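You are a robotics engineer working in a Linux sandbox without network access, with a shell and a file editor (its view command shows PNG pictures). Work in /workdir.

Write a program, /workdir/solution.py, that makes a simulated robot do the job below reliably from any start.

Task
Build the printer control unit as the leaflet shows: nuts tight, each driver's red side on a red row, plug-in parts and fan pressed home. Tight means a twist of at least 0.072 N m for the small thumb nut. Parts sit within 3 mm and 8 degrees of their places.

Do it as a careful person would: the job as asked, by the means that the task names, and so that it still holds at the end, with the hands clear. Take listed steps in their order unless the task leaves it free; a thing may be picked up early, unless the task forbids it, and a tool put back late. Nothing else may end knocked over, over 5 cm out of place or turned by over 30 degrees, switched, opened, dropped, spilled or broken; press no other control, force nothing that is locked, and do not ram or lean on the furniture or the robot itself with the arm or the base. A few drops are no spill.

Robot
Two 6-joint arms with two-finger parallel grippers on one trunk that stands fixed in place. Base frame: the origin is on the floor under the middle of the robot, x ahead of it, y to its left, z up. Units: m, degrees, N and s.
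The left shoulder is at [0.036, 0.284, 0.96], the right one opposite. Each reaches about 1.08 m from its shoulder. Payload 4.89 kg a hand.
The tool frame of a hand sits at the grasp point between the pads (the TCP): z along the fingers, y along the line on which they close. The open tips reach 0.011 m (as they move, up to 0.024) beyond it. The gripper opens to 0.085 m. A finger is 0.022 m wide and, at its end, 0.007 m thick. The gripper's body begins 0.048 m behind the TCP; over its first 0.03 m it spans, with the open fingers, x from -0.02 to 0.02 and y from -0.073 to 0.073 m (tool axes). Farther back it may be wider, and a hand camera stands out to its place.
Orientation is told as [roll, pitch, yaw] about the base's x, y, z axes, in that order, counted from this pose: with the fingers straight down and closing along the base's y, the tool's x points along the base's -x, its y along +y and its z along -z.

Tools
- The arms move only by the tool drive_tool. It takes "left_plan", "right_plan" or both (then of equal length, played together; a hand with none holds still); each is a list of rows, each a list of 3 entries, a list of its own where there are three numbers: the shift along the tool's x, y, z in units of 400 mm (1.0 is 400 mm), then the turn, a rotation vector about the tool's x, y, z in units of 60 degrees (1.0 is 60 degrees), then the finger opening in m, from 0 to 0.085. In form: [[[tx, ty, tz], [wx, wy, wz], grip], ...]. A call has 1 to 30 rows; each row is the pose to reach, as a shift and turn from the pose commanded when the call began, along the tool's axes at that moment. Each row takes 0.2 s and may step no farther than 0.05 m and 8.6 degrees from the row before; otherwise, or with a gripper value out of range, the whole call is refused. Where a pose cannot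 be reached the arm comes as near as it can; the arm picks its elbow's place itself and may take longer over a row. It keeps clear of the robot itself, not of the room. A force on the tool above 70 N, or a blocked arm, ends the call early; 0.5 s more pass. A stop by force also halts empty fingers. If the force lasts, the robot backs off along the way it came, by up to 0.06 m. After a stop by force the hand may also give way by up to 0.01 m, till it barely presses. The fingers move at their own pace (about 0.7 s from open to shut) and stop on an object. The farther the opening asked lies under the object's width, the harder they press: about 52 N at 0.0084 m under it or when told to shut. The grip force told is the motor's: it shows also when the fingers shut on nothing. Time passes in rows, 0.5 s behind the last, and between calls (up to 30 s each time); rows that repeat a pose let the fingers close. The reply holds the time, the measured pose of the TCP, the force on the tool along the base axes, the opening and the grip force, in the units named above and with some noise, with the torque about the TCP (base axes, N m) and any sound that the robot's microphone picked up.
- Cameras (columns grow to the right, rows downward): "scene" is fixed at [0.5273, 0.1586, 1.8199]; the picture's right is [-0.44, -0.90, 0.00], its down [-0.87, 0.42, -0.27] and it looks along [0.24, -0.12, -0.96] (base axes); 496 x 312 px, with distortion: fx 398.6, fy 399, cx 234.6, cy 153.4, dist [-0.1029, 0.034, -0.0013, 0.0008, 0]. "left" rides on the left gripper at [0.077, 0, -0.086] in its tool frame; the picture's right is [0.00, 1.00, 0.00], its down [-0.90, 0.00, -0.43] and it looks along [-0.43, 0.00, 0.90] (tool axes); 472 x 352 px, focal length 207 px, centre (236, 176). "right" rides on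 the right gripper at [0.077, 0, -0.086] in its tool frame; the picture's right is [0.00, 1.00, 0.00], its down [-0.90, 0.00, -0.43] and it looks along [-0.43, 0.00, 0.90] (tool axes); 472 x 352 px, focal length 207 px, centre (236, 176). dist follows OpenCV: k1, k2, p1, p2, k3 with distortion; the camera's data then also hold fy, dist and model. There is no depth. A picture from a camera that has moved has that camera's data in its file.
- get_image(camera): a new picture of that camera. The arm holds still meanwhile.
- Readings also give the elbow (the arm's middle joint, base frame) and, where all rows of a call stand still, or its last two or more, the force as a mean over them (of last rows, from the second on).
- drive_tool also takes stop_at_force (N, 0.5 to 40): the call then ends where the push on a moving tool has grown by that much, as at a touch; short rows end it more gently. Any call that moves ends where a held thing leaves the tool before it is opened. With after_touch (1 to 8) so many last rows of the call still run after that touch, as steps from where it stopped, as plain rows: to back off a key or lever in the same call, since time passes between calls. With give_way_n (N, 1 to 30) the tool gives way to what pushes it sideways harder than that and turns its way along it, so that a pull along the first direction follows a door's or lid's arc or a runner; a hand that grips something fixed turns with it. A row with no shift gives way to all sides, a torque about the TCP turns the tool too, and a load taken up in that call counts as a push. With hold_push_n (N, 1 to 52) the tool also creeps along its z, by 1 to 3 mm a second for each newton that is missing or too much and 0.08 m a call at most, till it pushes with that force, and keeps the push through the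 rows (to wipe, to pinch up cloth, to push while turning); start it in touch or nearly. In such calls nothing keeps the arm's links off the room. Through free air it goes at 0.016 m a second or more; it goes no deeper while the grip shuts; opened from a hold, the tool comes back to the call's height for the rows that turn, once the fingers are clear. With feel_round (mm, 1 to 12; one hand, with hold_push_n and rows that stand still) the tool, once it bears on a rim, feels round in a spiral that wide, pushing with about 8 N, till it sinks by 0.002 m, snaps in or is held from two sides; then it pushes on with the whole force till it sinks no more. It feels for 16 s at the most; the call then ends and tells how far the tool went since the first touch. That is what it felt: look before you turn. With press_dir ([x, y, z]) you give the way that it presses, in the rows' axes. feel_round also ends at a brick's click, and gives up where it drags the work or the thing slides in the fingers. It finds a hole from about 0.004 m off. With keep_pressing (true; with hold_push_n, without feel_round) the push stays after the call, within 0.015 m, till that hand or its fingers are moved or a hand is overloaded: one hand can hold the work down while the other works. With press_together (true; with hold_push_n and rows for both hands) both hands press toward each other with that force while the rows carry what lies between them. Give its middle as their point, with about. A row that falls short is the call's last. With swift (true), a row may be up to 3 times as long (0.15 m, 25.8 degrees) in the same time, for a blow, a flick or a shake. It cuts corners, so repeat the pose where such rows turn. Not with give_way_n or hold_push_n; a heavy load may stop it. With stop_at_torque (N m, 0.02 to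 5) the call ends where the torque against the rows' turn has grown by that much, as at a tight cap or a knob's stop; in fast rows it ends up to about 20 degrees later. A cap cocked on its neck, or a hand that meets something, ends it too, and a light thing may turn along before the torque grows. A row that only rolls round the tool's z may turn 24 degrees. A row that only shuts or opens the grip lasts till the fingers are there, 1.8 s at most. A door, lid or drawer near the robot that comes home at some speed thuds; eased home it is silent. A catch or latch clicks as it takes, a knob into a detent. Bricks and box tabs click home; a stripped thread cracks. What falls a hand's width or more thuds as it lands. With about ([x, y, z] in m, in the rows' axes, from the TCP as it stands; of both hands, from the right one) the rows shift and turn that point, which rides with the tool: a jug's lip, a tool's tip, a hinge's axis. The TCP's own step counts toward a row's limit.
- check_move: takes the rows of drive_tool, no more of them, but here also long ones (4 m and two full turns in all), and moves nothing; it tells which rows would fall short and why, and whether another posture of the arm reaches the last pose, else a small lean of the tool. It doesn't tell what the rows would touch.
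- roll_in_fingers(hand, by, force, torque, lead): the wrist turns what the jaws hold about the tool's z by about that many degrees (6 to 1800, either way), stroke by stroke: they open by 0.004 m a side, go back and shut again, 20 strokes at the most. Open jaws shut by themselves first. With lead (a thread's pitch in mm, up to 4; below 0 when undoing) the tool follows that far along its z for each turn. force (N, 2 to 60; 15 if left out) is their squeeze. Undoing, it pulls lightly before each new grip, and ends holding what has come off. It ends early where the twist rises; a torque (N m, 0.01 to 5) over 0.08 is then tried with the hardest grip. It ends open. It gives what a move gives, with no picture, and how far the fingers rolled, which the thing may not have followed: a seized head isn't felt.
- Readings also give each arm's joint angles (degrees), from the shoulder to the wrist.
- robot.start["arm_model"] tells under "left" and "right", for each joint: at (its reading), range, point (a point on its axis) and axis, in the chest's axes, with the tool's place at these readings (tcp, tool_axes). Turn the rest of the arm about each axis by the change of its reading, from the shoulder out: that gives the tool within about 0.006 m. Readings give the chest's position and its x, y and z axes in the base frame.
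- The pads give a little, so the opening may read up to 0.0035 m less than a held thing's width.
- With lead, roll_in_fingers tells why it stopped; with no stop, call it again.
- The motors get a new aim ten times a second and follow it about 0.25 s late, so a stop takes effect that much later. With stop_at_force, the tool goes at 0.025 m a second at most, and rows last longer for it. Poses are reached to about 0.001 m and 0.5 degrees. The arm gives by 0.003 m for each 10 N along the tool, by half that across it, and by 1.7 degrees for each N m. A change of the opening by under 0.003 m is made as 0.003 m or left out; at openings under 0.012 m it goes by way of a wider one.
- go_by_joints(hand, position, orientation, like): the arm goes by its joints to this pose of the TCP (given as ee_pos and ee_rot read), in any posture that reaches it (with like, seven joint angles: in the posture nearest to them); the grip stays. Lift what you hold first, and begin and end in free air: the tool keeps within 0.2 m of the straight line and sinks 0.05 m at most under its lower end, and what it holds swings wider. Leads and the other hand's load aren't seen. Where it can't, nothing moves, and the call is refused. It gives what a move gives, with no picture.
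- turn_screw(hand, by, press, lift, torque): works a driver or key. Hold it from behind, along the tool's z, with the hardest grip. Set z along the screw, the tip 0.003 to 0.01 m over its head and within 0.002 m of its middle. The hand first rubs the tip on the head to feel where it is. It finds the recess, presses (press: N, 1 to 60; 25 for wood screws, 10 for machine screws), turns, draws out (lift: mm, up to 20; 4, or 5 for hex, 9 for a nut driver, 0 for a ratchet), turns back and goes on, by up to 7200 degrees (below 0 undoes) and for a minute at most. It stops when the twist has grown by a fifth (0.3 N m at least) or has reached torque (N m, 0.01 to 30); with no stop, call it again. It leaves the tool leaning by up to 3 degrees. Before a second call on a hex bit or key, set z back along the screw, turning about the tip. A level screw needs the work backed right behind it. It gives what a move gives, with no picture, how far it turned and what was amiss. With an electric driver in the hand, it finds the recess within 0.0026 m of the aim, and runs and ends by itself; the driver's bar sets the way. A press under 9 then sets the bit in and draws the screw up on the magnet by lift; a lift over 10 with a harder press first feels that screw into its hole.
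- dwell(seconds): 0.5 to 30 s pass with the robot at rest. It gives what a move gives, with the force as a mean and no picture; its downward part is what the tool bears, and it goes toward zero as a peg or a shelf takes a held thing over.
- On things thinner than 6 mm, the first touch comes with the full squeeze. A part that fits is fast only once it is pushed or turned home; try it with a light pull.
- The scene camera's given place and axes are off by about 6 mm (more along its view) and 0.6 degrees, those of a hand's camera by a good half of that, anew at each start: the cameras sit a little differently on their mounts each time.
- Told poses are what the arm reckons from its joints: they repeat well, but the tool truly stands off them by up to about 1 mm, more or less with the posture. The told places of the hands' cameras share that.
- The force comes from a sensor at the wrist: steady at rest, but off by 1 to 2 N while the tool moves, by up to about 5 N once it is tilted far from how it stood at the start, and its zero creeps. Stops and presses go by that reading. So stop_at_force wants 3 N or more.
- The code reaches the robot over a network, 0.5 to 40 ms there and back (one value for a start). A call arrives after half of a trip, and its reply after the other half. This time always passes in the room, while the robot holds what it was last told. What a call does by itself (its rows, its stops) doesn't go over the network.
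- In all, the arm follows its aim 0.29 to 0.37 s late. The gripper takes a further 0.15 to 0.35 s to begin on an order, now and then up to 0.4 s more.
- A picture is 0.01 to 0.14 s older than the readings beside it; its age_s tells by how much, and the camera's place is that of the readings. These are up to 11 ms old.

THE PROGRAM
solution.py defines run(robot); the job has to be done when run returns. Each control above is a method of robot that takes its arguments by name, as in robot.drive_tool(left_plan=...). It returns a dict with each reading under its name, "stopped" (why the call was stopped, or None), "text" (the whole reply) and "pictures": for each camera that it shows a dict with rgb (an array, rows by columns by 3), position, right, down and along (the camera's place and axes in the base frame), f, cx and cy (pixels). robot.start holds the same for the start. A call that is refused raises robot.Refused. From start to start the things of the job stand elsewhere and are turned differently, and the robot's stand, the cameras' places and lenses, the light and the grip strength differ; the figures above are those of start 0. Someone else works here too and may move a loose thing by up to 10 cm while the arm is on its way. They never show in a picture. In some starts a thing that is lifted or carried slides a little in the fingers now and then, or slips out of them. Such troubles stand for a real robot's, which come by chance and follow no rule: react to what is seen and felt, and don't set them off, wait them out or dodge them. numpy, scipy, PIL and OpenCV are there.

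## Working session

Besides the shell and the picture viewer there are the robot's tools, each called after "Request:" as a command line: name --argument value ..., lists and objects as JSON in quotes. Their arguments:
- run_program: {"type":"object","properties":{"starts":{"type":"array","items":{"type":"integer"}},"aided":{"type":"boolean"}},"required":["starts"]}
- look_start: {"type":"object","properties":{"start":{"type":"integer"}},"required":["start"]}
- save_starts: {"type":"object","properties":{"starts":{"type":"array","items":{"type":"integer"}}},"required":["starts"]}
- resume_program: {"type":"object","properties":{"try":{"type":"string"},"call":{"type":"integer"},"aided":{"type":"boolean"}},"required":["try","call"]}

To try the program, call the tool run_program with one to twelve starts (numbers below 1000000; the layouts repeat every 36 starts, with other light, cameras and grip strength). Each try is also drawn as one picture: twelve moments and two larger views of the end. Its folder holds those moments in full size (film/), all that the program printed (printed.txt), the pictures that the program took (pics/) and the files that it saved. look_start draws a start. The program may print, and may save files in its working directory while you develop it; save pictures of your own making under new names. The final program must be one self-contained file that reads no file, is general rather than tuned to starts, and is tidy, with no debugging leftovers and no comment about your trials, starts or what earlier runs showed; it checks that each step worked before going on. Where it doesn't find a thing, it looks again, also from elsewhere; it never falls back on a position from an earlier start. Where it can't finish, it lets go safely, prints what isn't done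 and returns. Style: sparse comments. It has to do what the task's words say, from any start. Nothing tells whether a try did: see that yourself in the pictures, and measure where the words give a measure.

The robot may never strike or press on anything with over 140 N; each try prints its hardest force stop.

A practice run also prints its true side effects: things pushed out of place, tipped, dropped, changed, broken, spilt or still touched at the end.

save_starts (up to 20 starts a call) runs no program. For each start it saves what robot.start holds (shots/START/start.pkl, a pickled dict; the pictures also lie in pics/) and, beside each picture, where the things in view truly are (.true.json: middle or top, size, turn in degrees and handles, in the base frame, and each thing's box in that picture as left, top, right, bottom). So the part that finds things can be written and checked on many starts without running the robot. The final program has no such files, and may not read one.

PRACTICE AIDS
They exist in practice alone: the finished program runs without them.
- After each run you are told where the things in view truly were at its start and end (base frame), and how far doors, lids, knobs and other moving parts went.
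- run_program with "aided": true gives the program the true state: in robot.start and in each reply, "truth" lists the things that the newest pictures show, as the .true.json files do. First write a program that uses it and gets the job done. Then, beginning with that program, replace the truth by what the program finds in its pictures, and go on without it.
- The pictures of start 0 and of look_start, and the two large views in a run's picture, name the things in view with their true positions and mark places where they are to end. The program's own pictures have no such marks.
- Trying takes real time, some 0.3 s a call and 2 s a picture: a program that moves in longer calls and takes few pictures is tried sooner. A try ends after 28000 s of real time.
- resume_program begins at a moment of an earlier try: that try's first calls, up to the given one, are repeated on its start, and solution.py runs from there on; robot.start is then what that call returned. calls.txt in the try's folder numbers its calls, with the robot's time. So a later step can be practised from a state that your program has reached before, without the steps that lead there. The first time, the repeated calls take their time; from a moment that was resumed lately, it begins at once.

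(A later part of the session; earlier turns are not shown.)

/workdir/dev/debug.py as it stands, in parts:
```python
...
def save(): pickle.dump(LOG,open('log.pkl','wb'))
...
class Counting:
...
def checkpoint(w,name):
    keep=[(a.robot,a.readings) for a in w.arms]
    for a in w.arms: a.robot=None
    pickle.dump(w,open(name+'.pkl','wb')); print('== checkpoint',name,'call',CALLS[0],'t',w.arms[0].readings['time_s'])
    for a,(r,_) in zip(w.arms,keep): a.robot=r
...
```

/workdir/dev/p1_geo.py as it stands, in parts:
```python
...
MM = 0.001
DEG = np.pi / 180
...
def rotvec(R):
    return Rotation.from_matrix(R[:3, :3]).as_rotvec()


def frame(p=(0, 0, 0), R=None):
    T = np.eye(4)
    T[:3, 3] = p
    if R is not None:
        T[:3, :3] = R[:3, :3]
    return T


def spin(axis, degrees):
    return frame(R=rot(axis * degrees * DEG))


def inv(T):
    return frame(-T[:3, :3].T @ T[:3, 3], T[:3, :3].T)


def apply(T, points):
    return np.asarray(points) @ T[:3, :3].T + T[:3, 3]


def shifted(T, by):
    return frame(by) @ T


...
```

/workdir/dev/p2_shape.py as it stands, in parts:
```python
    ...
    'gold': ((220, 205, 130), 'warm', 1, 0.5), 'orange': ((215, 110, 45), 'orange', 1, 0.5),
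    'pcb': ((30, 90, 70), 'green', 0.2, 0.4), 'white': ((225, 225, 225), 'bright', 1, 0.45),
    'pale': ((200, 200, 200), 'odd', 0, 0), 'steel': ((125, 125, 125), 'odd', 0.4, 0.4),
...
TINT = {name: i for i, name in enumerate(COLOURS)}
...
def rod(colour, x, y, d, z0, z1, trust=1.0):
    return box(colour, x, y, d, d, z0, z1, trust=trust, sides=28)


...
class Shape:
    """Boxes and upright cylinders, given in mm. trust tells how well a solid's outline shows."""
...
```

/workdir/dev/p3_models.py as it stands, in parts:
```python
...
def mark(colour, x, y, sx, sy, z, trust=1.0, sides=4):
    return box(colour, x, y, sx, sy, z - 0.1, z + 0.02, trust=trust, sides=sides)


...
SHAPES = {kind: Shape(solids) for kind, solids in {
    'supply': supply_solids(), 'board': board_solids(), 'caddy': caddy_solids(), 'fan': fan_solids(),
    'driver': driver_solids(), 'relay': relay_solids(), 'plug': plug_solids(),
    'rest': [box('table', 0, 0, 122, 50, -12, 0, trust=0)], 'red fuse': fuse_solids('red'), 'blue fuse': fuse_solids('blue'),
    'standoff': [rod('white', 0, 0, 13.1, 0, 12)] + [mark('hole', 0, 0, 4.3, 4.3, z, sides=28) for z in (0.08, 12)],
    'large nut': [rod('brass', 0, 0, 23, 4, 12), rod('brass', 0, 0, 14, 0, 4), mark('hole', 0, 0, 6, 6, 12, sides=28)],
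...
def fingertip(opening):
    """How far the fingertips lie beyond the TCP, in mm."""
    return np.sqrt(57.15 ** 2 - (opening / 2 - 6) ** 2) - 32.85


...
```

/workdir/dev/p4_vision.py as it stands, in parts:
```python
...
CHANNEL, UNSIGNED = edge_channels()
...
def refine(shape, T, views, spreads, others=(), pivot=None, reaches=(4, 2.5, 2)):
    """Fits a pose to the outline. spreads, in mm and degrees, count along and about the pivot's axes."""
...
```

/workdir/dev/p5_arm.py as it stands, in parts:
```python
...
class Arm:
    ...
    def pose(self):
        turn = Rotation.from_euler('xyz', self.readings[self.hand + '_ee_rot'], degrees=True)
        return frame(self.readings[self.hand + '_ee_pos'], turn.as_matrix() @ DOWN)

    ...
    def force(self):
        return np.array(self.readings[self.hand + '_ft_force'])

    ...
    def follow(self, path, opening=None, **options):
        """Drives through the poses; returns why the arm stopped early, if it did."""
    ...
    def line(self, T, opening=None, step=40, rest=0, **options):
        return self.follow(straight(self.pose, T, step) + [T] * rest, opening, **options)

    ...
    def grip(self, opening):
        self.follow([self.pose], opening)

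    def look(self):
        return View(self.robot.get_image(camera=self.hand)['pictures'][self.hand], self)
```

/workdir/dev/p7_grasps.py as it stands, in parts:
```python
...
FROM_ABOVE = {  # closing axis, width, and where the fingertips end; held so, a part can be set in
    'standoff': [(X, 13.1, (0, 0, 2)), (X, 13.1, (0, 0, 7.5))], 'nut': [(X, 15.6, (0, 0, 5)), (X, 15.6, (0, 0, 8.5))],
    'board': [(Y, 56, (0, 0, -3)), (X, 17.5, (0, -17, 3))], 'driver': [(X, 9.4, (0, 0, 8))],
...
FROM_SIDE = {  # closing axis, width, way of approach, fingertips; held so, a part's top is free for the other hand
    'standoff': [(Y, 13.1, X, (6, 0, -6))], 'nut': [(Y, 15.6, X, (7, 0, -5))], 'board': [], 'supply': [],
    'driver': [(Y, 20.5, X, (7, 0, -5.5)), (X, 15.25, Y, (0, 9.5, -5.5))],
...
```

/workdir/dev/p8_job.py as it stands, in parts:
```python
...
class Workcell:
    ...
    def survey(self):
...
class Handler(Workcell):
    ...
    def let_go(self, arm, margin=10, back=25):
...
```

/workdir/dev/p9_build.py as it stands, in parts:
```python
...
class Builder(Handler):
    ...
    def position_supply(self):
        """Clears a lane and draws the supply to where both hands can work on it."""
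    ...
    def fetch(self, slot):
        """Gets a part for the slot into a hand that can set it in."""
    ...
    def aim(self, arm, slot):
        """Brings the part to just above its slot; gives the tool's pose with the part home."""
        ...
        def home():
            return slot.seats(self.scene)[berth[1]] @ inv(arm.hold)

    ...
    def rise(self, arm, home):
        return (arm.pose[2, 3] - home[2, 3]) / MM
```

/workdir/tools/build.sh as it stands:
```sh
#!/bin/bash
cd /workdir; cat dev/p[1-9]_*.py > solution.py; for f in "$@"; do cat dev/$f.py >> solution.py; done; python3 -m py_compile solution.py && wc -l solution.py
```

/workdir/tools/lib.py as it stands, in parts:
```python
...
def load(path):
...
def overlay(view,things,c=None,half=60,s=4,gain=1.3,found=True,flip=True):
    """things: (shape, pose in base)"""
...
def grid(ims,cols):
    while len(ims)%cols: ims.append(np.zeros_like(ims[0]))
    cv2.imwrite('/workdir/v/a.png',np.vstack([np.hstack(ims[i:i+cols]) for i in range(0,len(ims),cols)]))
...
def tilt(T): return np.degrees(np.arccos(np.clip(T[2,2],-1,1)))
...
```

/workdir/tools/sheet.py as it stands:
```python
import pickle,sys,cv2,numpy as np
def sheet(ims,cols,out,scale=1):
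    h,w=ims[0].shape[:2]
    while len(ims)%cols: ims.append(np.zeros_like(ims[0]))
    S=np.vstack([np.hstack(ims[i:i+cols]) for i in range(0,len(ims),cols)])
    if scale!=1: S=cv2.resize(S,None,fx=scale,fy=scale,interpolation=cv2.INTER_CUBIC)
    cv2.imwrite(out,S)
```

Request:
run_program --starts '[0,1]' --aided true

```text
start 0: the program ran to its end; ended at 53 s after 53 calls; force stops 0; side effects: none; picture: runs/011_start0/film.png
truly, at the start (base frame, m): power supply middle [0.857, 0.002, 0.758], turned -92.0 degrees; printer mainboard middle [0.909, -0.286, 0.747], turned -98.0 degrees; nylon standoff middle [0.657, 0.149, 0.736], turned 104.0 degrees; nylon standoff middle [0.763, -0.062, 0.736], turned 57.0 degrees; nylon standoff middle [0.704, 0.369, 0.736], turned -164.0 degrees; small thumb nut middle [0.829, -0.179, 0.736], turned -139.0 degrees; small thumb nut middle [0.692, -0.389, 0.736], turned -155.0 degrees; small thumb nut middle [0.681, -0.074, 0.736], turned 68.0 degrees; small thumb nut middle [0.738, -0.351, 0.736], turned 165.0 degrees; stepper driver middle [0.769, 0.164, 0.737], turned 17.0 degrees; stepper driver middle [0.946, 0.193, 0.737], turned 2.0 degrees; stepper driver middle [0.89, -0.147, 0.737], turned 105.0 degrees; stepper driver middle [0.774, 0.337, 0.737], turned -6.0 degrees; red fuse middle [0.859, 0.165, 0.737], turned 103.0 degrees; blue fuse middle [0.781, 0.23, 0.732], turned 89.0 degrees; yellow relay middle [0.77, 0.275, 0.737], turned -99.0 degrees
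truly, at the end (base frame, m): power supply middle [0.857, 0.002, 0.758], turned -92.0 degrees; printer mainboard middle [0.909, -0.286, 0.747], turned -98.0 degrees; nylon standoff middle [0.945, 0.027, 0.736], turned 78.0 degrees; nylon standoff middle [0.657, 0.149, 0.736], turned 104.0 degrees; nylon standoff middle [0.763, -0.062, 0.736], turned 57.0 degrees; nylon standoff middle [0.704, 0.369, 0.736], turned -164.0 degrees; small thumb nut middle [0.829, -0.179, 0.736], turned -139.0 degrees; small thumb nut middle [0.692, -0.389, 0.736], turned -155.0 degrees; small thumb nut middle [0.681, -0.074, 0.736], turned 68.0 degrees; small thumb nut middle [0.738, -0.351, 0.736], turned 165.0 degrees; stepper driver middle [0.769, 0.164, 0.737], turned 17.0 degrees; stepper driver middle [0.946, 0.193, 0.737], turned 2.0 degrees; stepper driver middle [0.89, -0.147, 0.737], turned 105.0 degrees; stepper driver middle [0.774, 0.337, 0.737], turned -6.0 degrees; red fuse middle [0.859, 0.165, 0.737], turned 103.0 degrees; blue fuse middle [0.781, 0.23, 0.732], turned 89.0 degrees
. 0.]
  cmd [ 0.  -0.2  0. ] err [ 0.   0.2 -0.1] rot [0. 0. 0.]
  cmd [ 0.  -0.4  0. ] err [ 0.   0.4 -0.1] rot [0. 0. 0.]
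  cmd [ 0.  -0.2  0. ] err [ 0.   0.2 -0.1] rot [0. 0. 0.]
  cmd [0. 0. 0.] err [ 0.  -0.  -0.1] rot [0. 0. 0.]
x1 {'rest': 2}
  cmd [1. 0. 0.] err [0.5 0.7 0. ] rot [0. 0. 0.]
  cmd [2. 0. 0.] err [ 0.4  0.  -0.1] rot [-0.05  0.09  0.  ]
  cmd [1. 0. 0.] err [0.4 0.6 0.1] rot [0. 0. 0.]
  cmd [0. 0. 0.] err [0.1 0.2 0.3] rot [0. 0. 0.]
  cmd [1. 0. 0.] err [ 0.  -0.3  0. ] rot [-0.05  0.09  0.  ]
  cmd [0. 0. 0.] err [-0.1  0.2  0.2] rot [0. 0. 0.]
z {}
  cmd [ 0.  0. -3.] err [ 0.  -0.1 -0.1] rot [-0.05  0.09  0.  ]
  cmd [ 0.  0. -6.] err [ 0.1  0.  -0.2] rot [-0.05  0.09  0.  ]
  cmd [ 0.  0. -9.] err [ 0.3 -0.1 -0.1] rot [0. 0. 0.]
  cmd [  0.   0. -12.] err [ 0.2 -0.1 -0.3] rot [0. 0. 0.]
  cmd [ 0.  0. -9.] err [ 0.2 -0.1 -0.1] rot [0. 0. 0.]
  cmd [ 0.  0. -6.] err [ 0.1  0.  -0. ] rot [0. 0. 0.]
  cmd [ 0.  0. -3.] err [0.  0.  0.1] rot [0. 0. 0.]
  cmd [0. 0. 0.] err [0.2 0.  0. ] rot [0. 0. 0.]
  cmd [ 0.  0. -1.] err [ 0.4 -0.4 -0.1] rot [-0.05  0.09  0.  ]
  cmd [ 0.  0. -2.] err [ 0.2  0.1 -0.3] rot [0. 0. 0.]
  cmd [ 0.  0. -3.] err [ 0.2 -0.1 -0.1] rot [-0.05  0.09  0.  ]
  cmd [ 0.  0. -4.] err [ 0.  -0.1 -0.1] rot [-0.05  0.09  0.  ]
z stop {'rows': 2, 'stop_at_force': 5}
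  cmd [ 0.  0. -3.] err [0.2 0.  0.1] rot [ 0.05 -0.09 -0.  ]
  cmd [ 0.  0. -6.] err [0.2 0.  0.2] rot [ 0.05 -0.09 -0.  ]
  cmd [ 0.  0. -9.] err [0.3 0.2 0.3] rot [ 0.05 -0.09 -0.  ]
  cmd [ 0.  0. -6.] err [ 0.2 -0.1  0.4] rot [ 0.05 -0.09 -0.  ]
  cmd [ 0.  0. -3.] err [ 0.1  0.1 -0. ] rot [ 0.05 -0.09 -0.  ]
  cmd [0. 0. 0.] err [0.2 0.  0.3] rot [ 0.05 -0.09 -0.  ]
dwell [ 0.   0.  -0.1]
time_s: 53.0
left_ee_pos: [0.5964, 0.1902, 1.0006]
left_ee_rot: [0.0, 0.1, 0.0]
left_ft_force: [-0.3, 0.1, 0.8]
left_mean force: [-0.27, 0.22, 0.62]
left_wrist_torque: [-0.01, -0.04, 0.0]
left_grip_width: 0.0853
left_grasp_force: 0.0
left_joint angles: [9.9, 13.4, 0.0, 96.0, 109.4, 90.0, 9.9]
left_elbow: [0.156, 0.3962, 1.3731]
right_ee_pos: [0.8005, -0.05, 0.8959]
right_ee_rot: [0.3, -0.1, 30.0]
right_ft_force: [0.3, -0.2, 0.0]
right_mean force: [0.41, -0.22, -0.04]
right_wrist_torque: [0.03, 0.04, -0.02]
right_grip_width: 0.0196
right_grasp_force: 0.1
right_joint angles: [17.1, 51.8, 0.0, 50.7, 102.5, 89.7, -12.9]
right_elbow: [0.3769, -0.3151, 1.2231]
chest position: [-0.0001, 0.0001, 0.9601]
chest axes: [[1.0, 0.0, 0.0], [0.0, 1.0, 0.0], [0.0, 0.0, 1.0]]

start 1: the program ran to its end; ended at 53 s after 53 calls; force stops 0; side effects: none; picture: runs/011_start1/film.png
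truly, at the start (base frame, m): power supply middle [0.87, -0.027, 0.758], turned -98.0 degrees; printer mainboard middle [0.863, -0.295, 0.747], turned -67.0 degrees; nylon standoff middle [0.681, -0.061, 0.736], turned -107.0 degrees; nylon standoff middle [0.711, 0.01, 0.736], turned 8.0 degrees; nylon standoff middle [0.721, 0.224, 0.736], turned 18.0 degrees; nylon standoff middle [0.657, 0.155, 0.736], turned -51.0 degrees; small thumb nut middle [0.691, -0.346, 0.736], turned -62.0 degrees; small thumb nut middle [0.757, -0.238, 0.736], turned 5.0 degrees; small thumb nut middle [0.738, -0.338, 0.736], turned 62.0 degrees; small thumb nut middle [0.701, 0.044, 0.736], turned -78.0 degrees; stepper driver middle [0.762, 0.128, 0.737], turned -14.0 degrees; stepper driver middle [0.728, 0.182, 0.737], turned -62.0 degrees; stepper driver middle [0.733, 0.311, 0.737], turned 32.0 degrees; stepper driver middle [0.788, 0.388, 0.737], turned 11.0 degrees; red fuse middle [0.963, 0.315, 0.732], turned 42.0 degrees; blue fuse middle [0.804, 0.228, 0.732], turned 11.0 degrees
truly, at the end (base frame, m): power supply middle [0.87, -0.027, 0.758], turned -98.0 degrees; printer mainboard middle [0.863, -0.295, 0.747], turned -67.0 degrees; nylon standoff middle [0.681, -0.061, 0.736], turned -107.0 degrees; nylon standoff middle [0.711, 0.01, 0.736], turned 8.0 degrees; nylon standoff middle [0.721, 0.224, 0.736], turned 18.0 degrees; nylon standoff middle [0.657, 0.155, 0.736], turned -51.0 degrees; small thumb nut middle [0.757, -0.238, 0.736], turned 5.0 degrees; small thumb nut middle [0.701, 0.044, 0.736], turned -78.0 degrees; stepper driver middle [0.762, 0.128, 0.737], turned -14.0 degrees; stepper driver middle [0.728, 0.182, 0.737], turned -62.0 degrees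; stepper driver middle [0.733, 0.311, 0.737], turned 32.0 degrees; stepper driver middle [0.788, 0.388, 0.737], turned 11.0 degrees; red fuse middle [0.963, 0.315, 0.732], turned 42.0 degrees; blue fuse middle [0.804, 0.228, 0.732], turned 11.0 degrees; yellow relay middle [0.756, 0.019, 0.737], turned -113.0 degrees; green terminal plug middle [0.938, 0.252, 0.736], turned 25.0 degrees
]
  cmd [0. 0. 0.] err [ 0.  -0.  -0.1] rot [0. 0. 0.]
  cmd [ 0.  -0.2  0. ] err [ 0.6 -1.1  0. ] rot [0. 0. 0.]
  cmd [ 0.  -0.4  0. ] err [ 0.6 -0.8  0. ] rot [0. 0. 0.]
  cmd [ 0.  -0.2  0. ] err [ 0.6 -1.1  0. ] rot [0. 0. 0.]
  cmd [0. 0. 0.] err [ 0.6 -1.2  0. ] rot [0. 0. 0.]
x1 {'rest': 2}
  cmd [1. 0. 0.] err [-0.2  0.6 -0.3] rot [0. 0. 0.]
  cmd [2. 0. 0.] err [-0.3  0.7 -0.1] rot [0. 0. 0.]
  cmd [1. 0. 0.] err [0.  0.7 0.1] rot [0. 0. 0.]
  cmd [0. 0. 0.] err [-0.4  1.1  0. ] rot [0. 0. 0.]
  cmd [1. 0. 0.] err [-0.1  0.3 -0.1] rot [0. 0. 0.]
  cmd [0. 0. 0.] err [-0.1  0.7 -0.1] rot [0. 0. 0.]
z {}
  cmd [ 0.  0. -3.] err [ 0.   0.  -0.2] rot [0. 0. 0.]
  cmd [ 0.  0. -6.] err [-0.1  0.  -0.2] rot [0. 0. 0.]
  cmd [ 0.  0. -9.] err [ 0.  0. -0.] rot [0. 0. 0.]
  cmd [  0.   0. -12.] err [-0.1  0.   0.3] rot [0. 0. 0.]
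  cmd [ 0.  0. -9.] err [-0.1  0.   0.4] rot [ 0.05 -0.09 -0.  ]
  cmd [ 0.  0. -6.] err [ 0.1 -0.1  0.5] rot [ 0.05 -0.09 -0.  ]
  cmd [ 0.  0. -3.] err [-0.1 -0.2  0.6] rot [0. 0. 0.]
  cmd [0. 0. 0.] err [-0.3  0.   0.6] rot [ 0.05 -0.09 -0.  ]
  cmd [ 0.  0. -1.] err [-0.1 -0.3  0.5] rot [0. 0. 0.]
  cmd [ 0.  0. -2.] err [-0.2  0.   0.4] rot [0. 0. 0.]
  cmd [ 0.  0. -3.] err [-0.1 -0.3  0.5] rot [0. 0. 0.]
  cmd [ 0.  0. -4.] err [-0.1 -0.1  0.2] rot [0. 0. 0.]
z stop {'rows': 2, 'stop_at_force': 5}
  cmd [ 0.  0. -3.] err [ 0.1  0.1 -0. ] rot [0. 0. 0.]
  cmd [ 0.  0. -6.] err [ 0.  -0.3 -0.1] rot [0. 0. 0.]
  cmd [ 0.  0. -9.] err [ 0.  -0.1  0.1] rot [0. 0. 0.]
  cmd [ 0.  0. -6.] err [-0.1 -0.4  0.3] rot [ 0.05 -0.09 -0.  ]
  cmd [ 0.  0. -3.] err [ 0.  -0.1  0.2] rot [ 0.05 -0.09 -0.  ]
  cmd [0. 0. 0.] err [ 0.2 -0.3  0.1] rot [0. 0. 0.]
dwell [ 0.   0.  -0.1]
time_s: 53.0
left_ee_pos: [0.5927, 0.2146, 0.9964]
left_ee_rot: [0.0, 0.0, -0.1]
left_ft_force: [-0.7, -0.1, -0.4]
left_mean force: [-0.51, 0.03, -0.35]
left_wrist_torque: [0.04, -0.1, 0.0]
left_grip_width: 0.0851
left_grasp_force: 0.1
left_joint angles: [7.5, 12.0, 0.0, 98.6, 110.5, 90.0, 7.4]
left_elbow: [0.146, 0.402, 1.3761]
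right_ee_pos: [0.7997, -0.0497, 0.8961]
right_ee_rot: [-0.2, -0.2, 29.8]
right_ft_force: [-0.3, 0.0, -0.3]
right_mean force: [-0.17, -0.11, -0.54]
right_wrist_torque: [0.0, -0.04, 0.0]
right_grip_width: 0.0204
right_grasp_force: 0.0
right_joint angles: [17.3, 51.5, 0.0, 51.2, 103.1, 90.1, -12.5]
right_elbow: [0.3759, -0.314, 1.224]
chest position: [-0.0001, 0.0001, 0.9603]
chest axes: [[1.0, 0.0, 0.0], [0.0, 1.0, 0.0], [0.0, 0.0, 1.0]]
```

```bash
cd /workdir; paste <(head -31 runs/011_start0/printed.txt | sed 's/rot.*//' ) <(head -31 runs/011_start1/printed.txt| sed 's/rot.*//') | column -t -s$'\t'
```

```text
bash: column: command not found
```

```bash
cd /workdir; paste <(head -31 runs/011_start0/printed.txt | sed 's/rot.*//' ) <(head -31 runs/011_start1/printed.txt| sed 's/rot.*//')
```

```text
still {}	still {}
  cmd [0. 0. 0.] err [-0.1 -0.4  0.1] 	  cmd [0. 0. 0.] err [ 0.1 -0.1  0.1] 
  cmd [0. 0. 0.] err [-0.1 -0.4  0.1] 	  cmd [0. 0. 0.] err [ 0.  -0.1  0.1] 
  cmd [0. 0. 0.] err [-0.1 -0.4  0.1] 	  cmd [0. 0. 0.] err [ 0.  -0.1  0.1] 
x0.2 {}	x0.2 {}
  cmd [0.2 0.  0. ] err [-0.2  0.   0. ] 	  cmd [0.2 0.  0. ] err [-0.2  0.   0. ] 
  cmd [0.4 0.  0. ] err [ 0.6 -0.5 -0.1] 	  cmd [0.4 0.  0. ] err [-0.4  0.   0. ] 
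  cmd [0.6 0.  0. ] err [ 0.6  0.3 -0.3] 	  cmd [0.6 0.  0. ] err [0.5 0.4 0. ] 
  cmd [0.8 0.  0. ] err [ 0.5  0.3 -0.2] 	  cmd [0.8 0.  0. ] err [0.3 0.4 0.1] 
  cmd [0.6 0.  0. ] err [ 0.7  0.3 -0.2] 	  cmd [0.6 0.  0. ] err [0.5 0.4 0.1] 
  cmd [0.4 0.  0. ] err [ 0.9  0.3 -0.2] 	  cmd [0.4 0.  0. ] err [0.7 0.4 0.1] 
  cmd [0.2 0.  0. ] err [ 1.1  0.3 -0.2] 	  cmd [0.2 0.  0. ] err [-0.1  0.1  0.1] 
  cmd [0. 0. 0.] err [ 0.4 -0.1  0.1] 	  cmd [0. 0. 0.] err [-0.   0.1  0. ] 
  cmd [-0.2  0.   0. ] err [ 0.6 -0.1 -0.1] 	  cmd [-0.2  0.   0. ] err [0.2 0.1 0. ] 
  cmd [-0.4  0.   0. ] err [0.8 0.  0. ] 	  cmd [-0.4  0.   0. ] err [-0.2  1.1  0.1] 
  cmd [-0.2  0.   0. ] err [0.6 0.  0. ] 	  cmd [-0.2  0.   0. ] err [-0.4  1.1  0. ] 
  cmd [0. 0. 0.] err [ 0.4 -0.1  0. ] 	  cmd [0. 0. 0.] err [-0.6  1.1  0.1] 
y0.2 {}	y0.2 {}
  cmd [0.  0.2 0. ] err [ 0.  -0.1  0. ] 	  cmd [0.  0.2 0. ] err [ 0.  -0.2 -0.1] 
  cmd [0.  0.4 0. ] err [ 0.  -0.3  0. ] 	  cmd [0.  0.4 0. ] err [ 0.  -0.4  0. ] 
  cmd [0.  0.6 0. ] err [ 0.5  0.6 -0.2] 	  cmd [0.  0.6 0. ] err [ 0.  -0.6 -0.1] 
  cmd [0.  0.8 0. ] err [0.5 0.3 0. ] 	  cmd [0.  0.8 0. ] err [ 0.  -0.8  0. ] 
  cmd [0.  0.6 0. ] err [0.5 0.5 0. ] 	  cmd [0.  0.6 0. ] err [ 0.  -0.6  0. ] 
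  cmd [0.  0.4 0. ] err [0.5 0.7 0. ] 	  cmd [0.  0.4 0. ] err [ 0.  -0.4 -0.1] 
  cmd [0.  0.2 0. ] err [ 0.  -0.2  0. ] 	  cmd [0.  0.2 0. ] err [ 0.  -0.2  0. ] 
  cmd [0. 0. 0.] err [ 0.  -0.  -0.2] 	  cmd [0. 0. 0.] err [ 0.  -0.  -0.1] 
  cmd [ 0.  -0.2  0. ] err [ 0.   0.2 -0.1] 	  cmd [ 0.  -0.2  0. ] err [ 0.6 -1.1  0. ] 
  cmd [ 0.  -0.4  0. ] err [ 0.   0.4 -0.1] 	  cmd [ 0.  -0.4  0. ] err [ 0.6 -0.8  0. ] 
  cmd [ 0.  -0.2  0. ] err [ 0.   0.2 -0.1] 	  cmd [ 0.  -0.2  0. ] err [ 0.6 -1.1  0. ] 
  cmd [0. 0. 0.] err [ 0.  -0.  -0.1] 	  cmd [0. 0. 0.] err [ 0.6 -1.2  0. ] 
x1 {'rest': 2}	x1 {'rest': 2}
```

```bash
cd /workdir; cat > /tmp/t15.py <<'EOF'
exec(open('/workdir/tools/lib.py').read())
arms,views,truth=load('/workdir/runs/010_start0/log.pkl')
UNSIGNED[TINT['white']]=True; UNSIGNED[TINT['white'],TINT['hole']]=False
ims=[]
for k in (17,18,19,21,22,24,25,27):
    v=views[k]; sh=SHAPES['standoff']; T=v.tool@v.meta['hold']
    pivot=frame(apply(v.tool,Z*(fingertip(13.1)-3)*MM),v.tool)
    f=refine(sh,T,[v],(1.5,0.25,1,0.7,1,0.7),[],pivot,(3,2,1.5))
    ch=inv(pivot)@f.pose@inv(T)@pivot
    print(k,round(f.quality,2),(ch[:3,3]/MM).round(2),(rotvec(ch)/DEG).round(1))
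    ims.append(overlay(v,[(sh,f.pose)],half=30,s=6,gain=1.8))
grid(ims,4)
EOF
python3 /tmp/t15.py
```

```text
17 0.42 [0.55 0.   0.18] [0. 0. 0.]
18 0.39 [ 0.57 -0.    0.2 ] [ 0.  0. -0.]
19 0.4 [0.23 0.03 0.15] [ 0. -0.  0.]
21 0.47 [0.68 0.   0.38] [ 0. -0. -0.]
22 0.45 [ 0.06 -0.01  0.02] [0. 0. 0.]
24 0.47 [ 0.1  -0.03  0.06] [-0. -0. -0.]
25 0.48 [ 0.02 -0.04  0.01] [-0. -0. -0.]
27 0.37 [0.68 0.01 0.24] [-0.  0.  0.]
```

View /workdir/v/a.png

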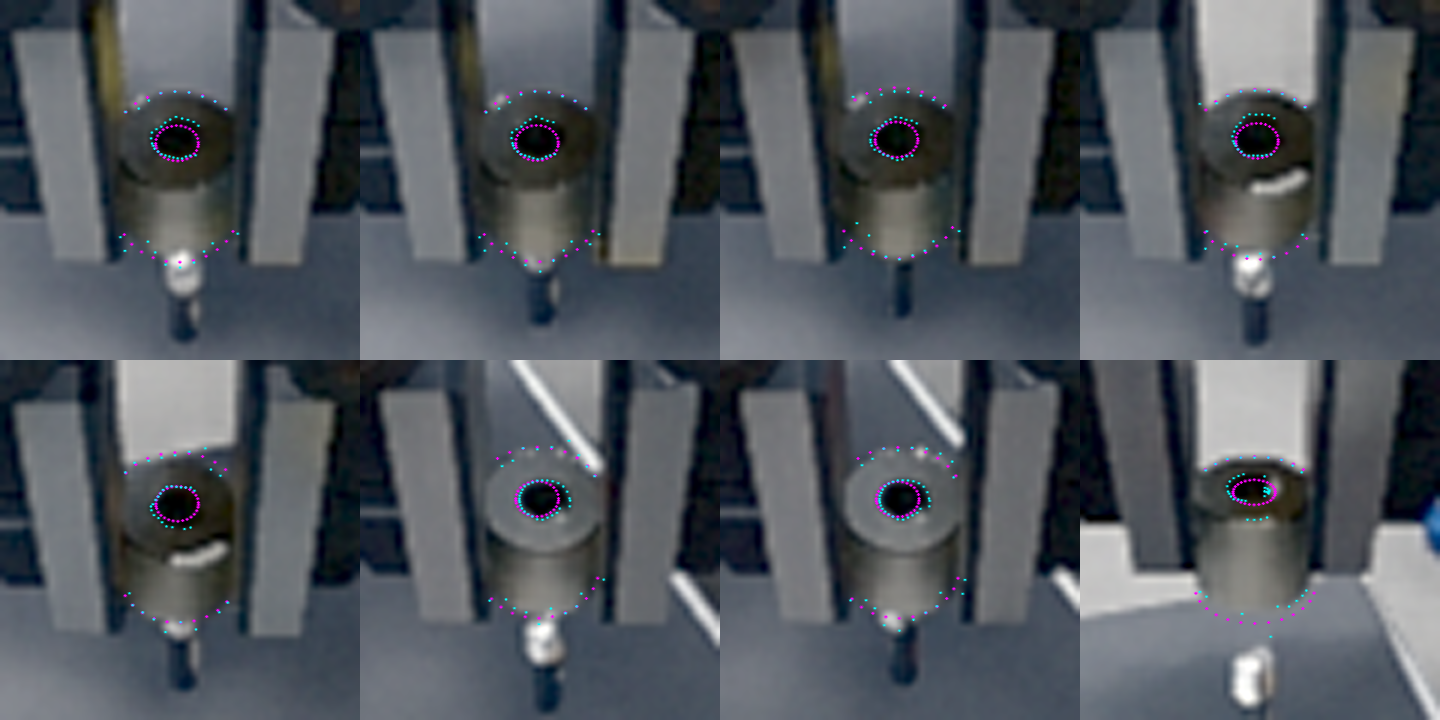

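```bash
cd /workdir; cat > /tmp/t15.py <<'EOF'
exec(open('/workdir/tools/lib.py').read())
arms,views,truth=load('/workdir/runs/010_start0/log.pkl')
UNSIGNED[TINT['white']]=True; UNSIGNED[TINT['white'],TINT['hole']]=False
def S(d,h,hole): return Shape([rod('white', 0, 0, d, 0, h)] + [mark('hole', 0, 0, hole,hole, z, sides=28) for z in (0.08, h)])
def test(sh,show=False):
    ims=[];q=[]
    for k in (17,18,19,21,22,24,25,27):
        v=views[k]; T=v.tool@v.meta['hold']
        pivot=frame(apply(v.tool,Z*(fingertip(13.1)-3)*MM),v.tool)
        f=refine(sh,T,[v],(1.5,0.25,1,0.7,5,0.7),[],pivot,(4,3,2,1.5))
        ch=inv(pivot)@f.pose@inv(T)@pivot; q.append(f.quality)
        if show: print(k,round(f.quality,2),(ch[:3,3]/MM).round(2),(rotvec(ch)/DEG).round(1), 'lean',tilt(spin(Y,180)@v.meta['hold']))
        ims.append(overlay(v,[(sh,f.pose)],half=30,s=6,gain=1.8))
    if show: grid(ims,4)
    return np.mean(q).round(3)
for hole in (4.3,4.6,4.9,5.2,5.5): print('hole',hole,test(S(13.1,12,hole)))
for h in (10,11,12,13): print('h',h,test(S(13.1,h,5)))
for d in (12.4,12.8,13.1,13.4): print('d',d,test(S(d,12,5)))
test(S(13,12,5),True)
EOF
python3 /tmp/t15.py
```

```text
hole 4.3 0.435
hole 4.6 0.444
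hole 4.9 0.445
hole 5.2 0.437
hole 5.5 0.423
h 10 0.426
h 11 0.481
h 12 0.442
h 13 0.403
d 12.4 0.49
d 12.8 0.461
d 13.1 0.442
d 13.4 0.426
17 0.44 [0.45 0.02 0.2 ] [0. 1. 0.] lean 0.25892159326778047
18 0.43 [0.52 0.   0.2 ] [-0.   1.6  0. ] lean 0.2540978851455321
19 0.44 [0.23 0.02 0.14] [ 0.  -0.2  0. ] lean 0.26015123086626757
21 0.5 [ 0.57 -0.    0.36] [0.  0.3 0. ] lean 0.13349322479759682
22 0.49 [ 0.17 -0.03  0.13] [ 0.  -1.1  0. ] lean 0.06927504329950487
24 0.46 [ 0.15 -0.03  0.04] [-0.  0. -0.] lean 0.10800737008592365
25 0.46 [ 0.04 -0.02  0.  ] [-0.   0.1 -0. ] lean 0.059884790977894065
27 0.37 [0.61 0.01 0.24] [-0.   0.7  0. ] lean 19.974093198356627
```

View /workdir/v/a.png

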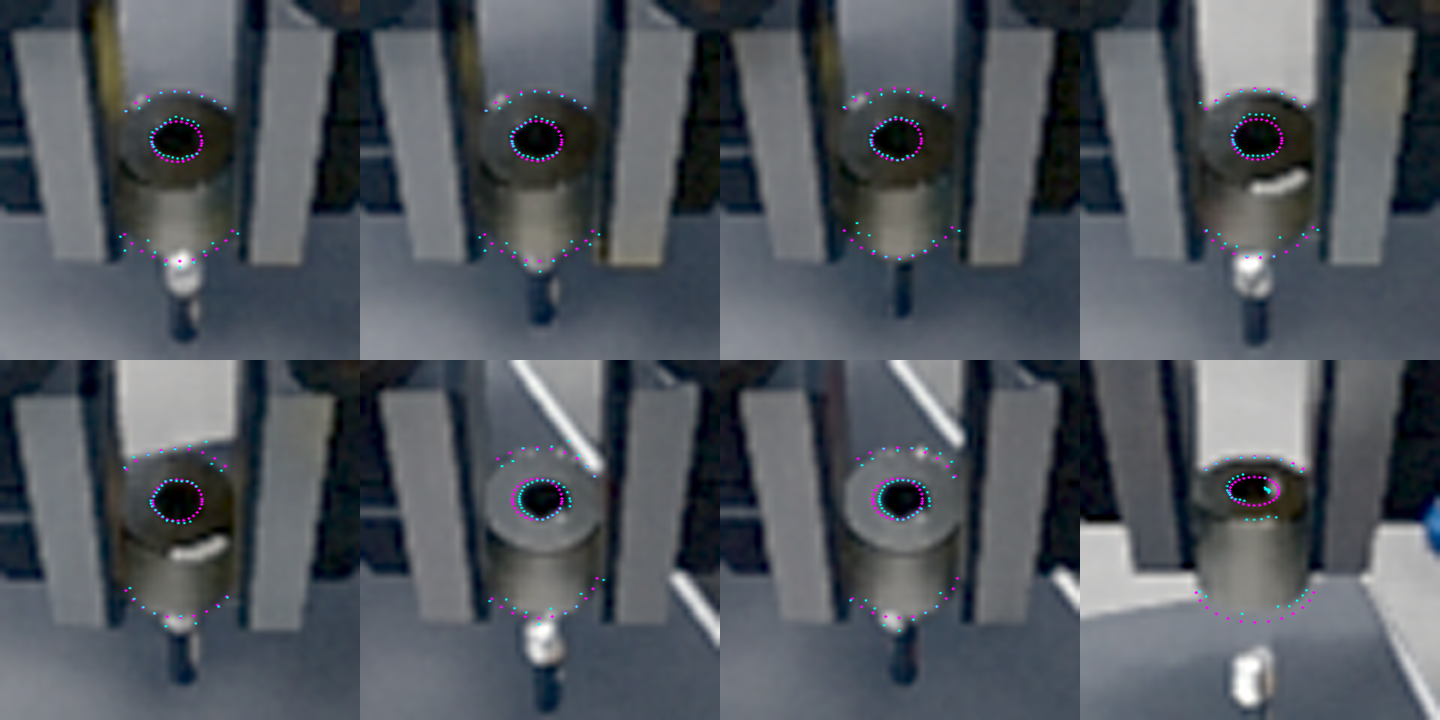

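```bash
cd /workdir; python3 /tmp/t11.py 2>&1 | grep -i "standoff" | head -20 > /tmp/before.txt
sed -i "s/'white': ((225, 225, 225), 'bright'/'white': ((130, 130, 130), 'bright'/" dev/p2_shape.py
sed -i "s/'standoff': \[rod('white', 0, 0, 13.1, 0, 12)\] + \[mark('hole', 0, 0, 4.3, 4.3, z/'standoff': [rod('white', 0, 0, 12.9, 0, 12)] + [mark('hole', 0, 0, 4.8, 4.8, z/" dev/p3_models.py
sed -i "s/(X, 13.1,/(X, 12.9,/g; s/(Y, 13.1,/(Y, 12.9,/g" dev/p7_grasps.py
python3 /tmp/t11.py 2>&1 | grep -i "standoff" | head -20 > /tmp/after.txt; cut -c1-200 /tmp/before.txt; echo; cut -c1-200 /tmp/after.txt; cat /tmp/t11.py
```

```text
exec(open('/workdir/tools/lib.py').read())
ims=[]
for s in map(int,sys.argv[2:]):
    w,views,truth=offline(f'/workdir/runs/009_start{s}/log.pkl'); sc=w.scene; t0=time.time()
    cnt=lambda:{k:len(sc.all(k)) for k in list(SHAPES)+['other'] if len(sc.all(k))!={'nut':4,'standoff':4,'driver':4,'plug':2}.get(k,1)}
    print(s,cnt())
    for v in views[12:]:
        p=v.meta['tag']; DEBUG.clear()
        near=lambda:[t for t in sc.things if np.linalg.norm(t.centre-p)<0.02 and t.kind not in FIXTURES+('board',)]
        t=(near()+[None])[0]
        if t and sys.argv[1]=='1': t.views=[]
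        sc.review(v,t); n=near()
        tr=[u for u in truth_of(v) if np.linalg.norm(np.array(u['centre'])-p)<0.02 and u['name']!='printer mainboard']
        ok=len(n)==len(tr)==1 and n[0].kind==NAMES.get(tr[0]['name']) and np.linalg.norm(n[0].centre-tr[0]['centre'])<0.0022 and abs(tilt(n[0].pose)-tr[0]['tilt'])<8
        if tr and not ok: print('  BAD',[desc(t) for t in n],[(u['name'],u['centre'],u['tilt']) for u in tr])
        if n and not tr: ims.append(overlay(v,[n[0].solid],half=32 if n[0].kind!='fan' else 96,s=3 if n[0].kind!='fan' else 1,gain=1,found=False))
    print('  end',cnt(),'%.1f s/view'%((time.time()-t0)/(len(views)-12)),'least q',[desc(t) for t in sorted([t for t in sc.things if hasattr(t,'merit')],key=lambda t:t.quality)[:2]])
grid(ims,8)
```

```bash
cd /workdir; python3 /tmp/t11.py 0 0 2 4 5 2>&1 | cut -c1-260; cat /tmp/t6.py | head -30
```

```text
0 {'other': 3}
  BAD ['red fuse@[0.858 0.164 0.739] tilt 86 m307 s0.90 q0.69 n3'] [('red fuse', [0.859, 0.165, 0.737], 87)]
  end {'other': 3} 0.2 s/view least q ['driver@[0.769 0.164 0.737] tilt 104 m363 s0.92 q0.57 n3', 'driver@[0.945 0.192 0.737] tilt 104 m193 s0.61 q0.58 n3']
2 {'other': 3}
  end {'other': 3} 0.3 s/view least q ['driver@[0.841 0.391 0.738] tilt 104 m267 s0.61 q0.58 n3', 'blue fuse@[0.668 0.195 0.733] tilt 87 m251 s0.71 q0.62 n3']
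4 {'large nut': 2, 'other': 3}
  BAD ['relay@[0.912 0.114 0.744] tilt 92 m366 s0.66 q0.70 n3'] [('yellow relay', [0.912, 0.112, 0.742], 90)]
  end {'large nut': 2, 'other': 4} 0.2 s/view least q ['red fuse@[0.926 0.184 0.732] tilt 87 m259 s0.80 q0.63 n3', 'plug@[ 0.873 -0.292  0.736] tilt 88 m282 s0.59 q0.66 n3']
5 {'large nut': 0, 'other': 2}
  end {'standoff': 5, 'large nut': 0, 'other': 3} 0.2 s/view least q ['standoff@[0.998 0.323 0.734] tilt 88 m44 s0.71 q0.33 n1', 'driver@[1.036 0.313 0.737] tilt 104 m138 s0.33 q0.40 n3']
exec(open('/workdir/tools/lib.py').read())
for s in map(int,sys.argv[1:]):
    t0=time.time(); w,views,truth=offline(glob.glob(f'/workdir/runs/008_start{s}/log.pkl')[0]); sc=w.scene
    print(s,'t %.1f'%(time.time()-t0),{k:len(sc.all(k)) for k in list(SHAPES)+['other'] if len(sc.all(k))!={'nut':4,'standoff':4,'driver':4,'plug':2}.get(k,1)})
    for u in truth:
        k=NAMES.get(u['name'])
        if not k: continue
        d=[np.linalg.norm(th.centre-u['centre'])*1000 for th in sc.all(k)]
        if not d or min(d)>4: print('   miss',k,u['centre'],np.round(min(d+[999])))
    for th in sc.things:
        if (th.kind!='other' or abs(th.centre[1])<0.4) and len(sc.all(th.kind))>{'nut':4,'standoff':4,'driver':4,'plug':2}.get(th.kind,1) and not any(NAMES.get(u['name'])==th.kind and np.linalg.norm(th.centre-u['centre'])<0.004 for u in truth): print('   extra',desc(th))
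```

```bash
cd /workdir; cat > dev/g3.py <<'EOF'
def feel(w,arm,slot,home,off,force,radius=2):
    H=home@frame(np.array([*off,0])*MM); top=shifted(H,Z*(slot.entry+1.5)*MM)
    arm.line(top,step=5,rest=1); t=arm.readings['time_s']
    d=(arm.pose[:3,:3].T@-Z).round(4).tolist()
    st=arm.follow([arm.pose]*3,hold_push_n=force,feel_round=radius,press_dir=d)
    print('  feel',slot.kind,off,'rise %.1f'%w.rise(arm,H),'F',arm.force.round(1),'w %.1f'%arm.width,'lateral',(apply(inv(home),arm.pose[:3,3])[:2]/MM).round(2),'t %.1f'%(arm.readings['time_s']-t))
def run(robot):
    robot=Counting(robot); w=Builder(robot)
    try:
        w.survey(); w.position_supply(); checkpoint(w,'placed')
        for i,slot in enumerate(w.slots[:5]):
            arm=w.fetch(slot); home=w.aim(arm,slot)
            feel(w,arm,slot,home,[(0,0),(1.2,0),(0,-2),(0,0),(0,0)][i],10,[2,2,3,2,2][i])
            t=w.let_go(arm,6,30); t.placed=True
        checkpoint(w,'board')
        arm.grip(85); arm.look()
    except Exception: traceback.print_exc()
    finally: save()
EOF
tools/build.sh debug g3
```

```text
1780 solution.py
```

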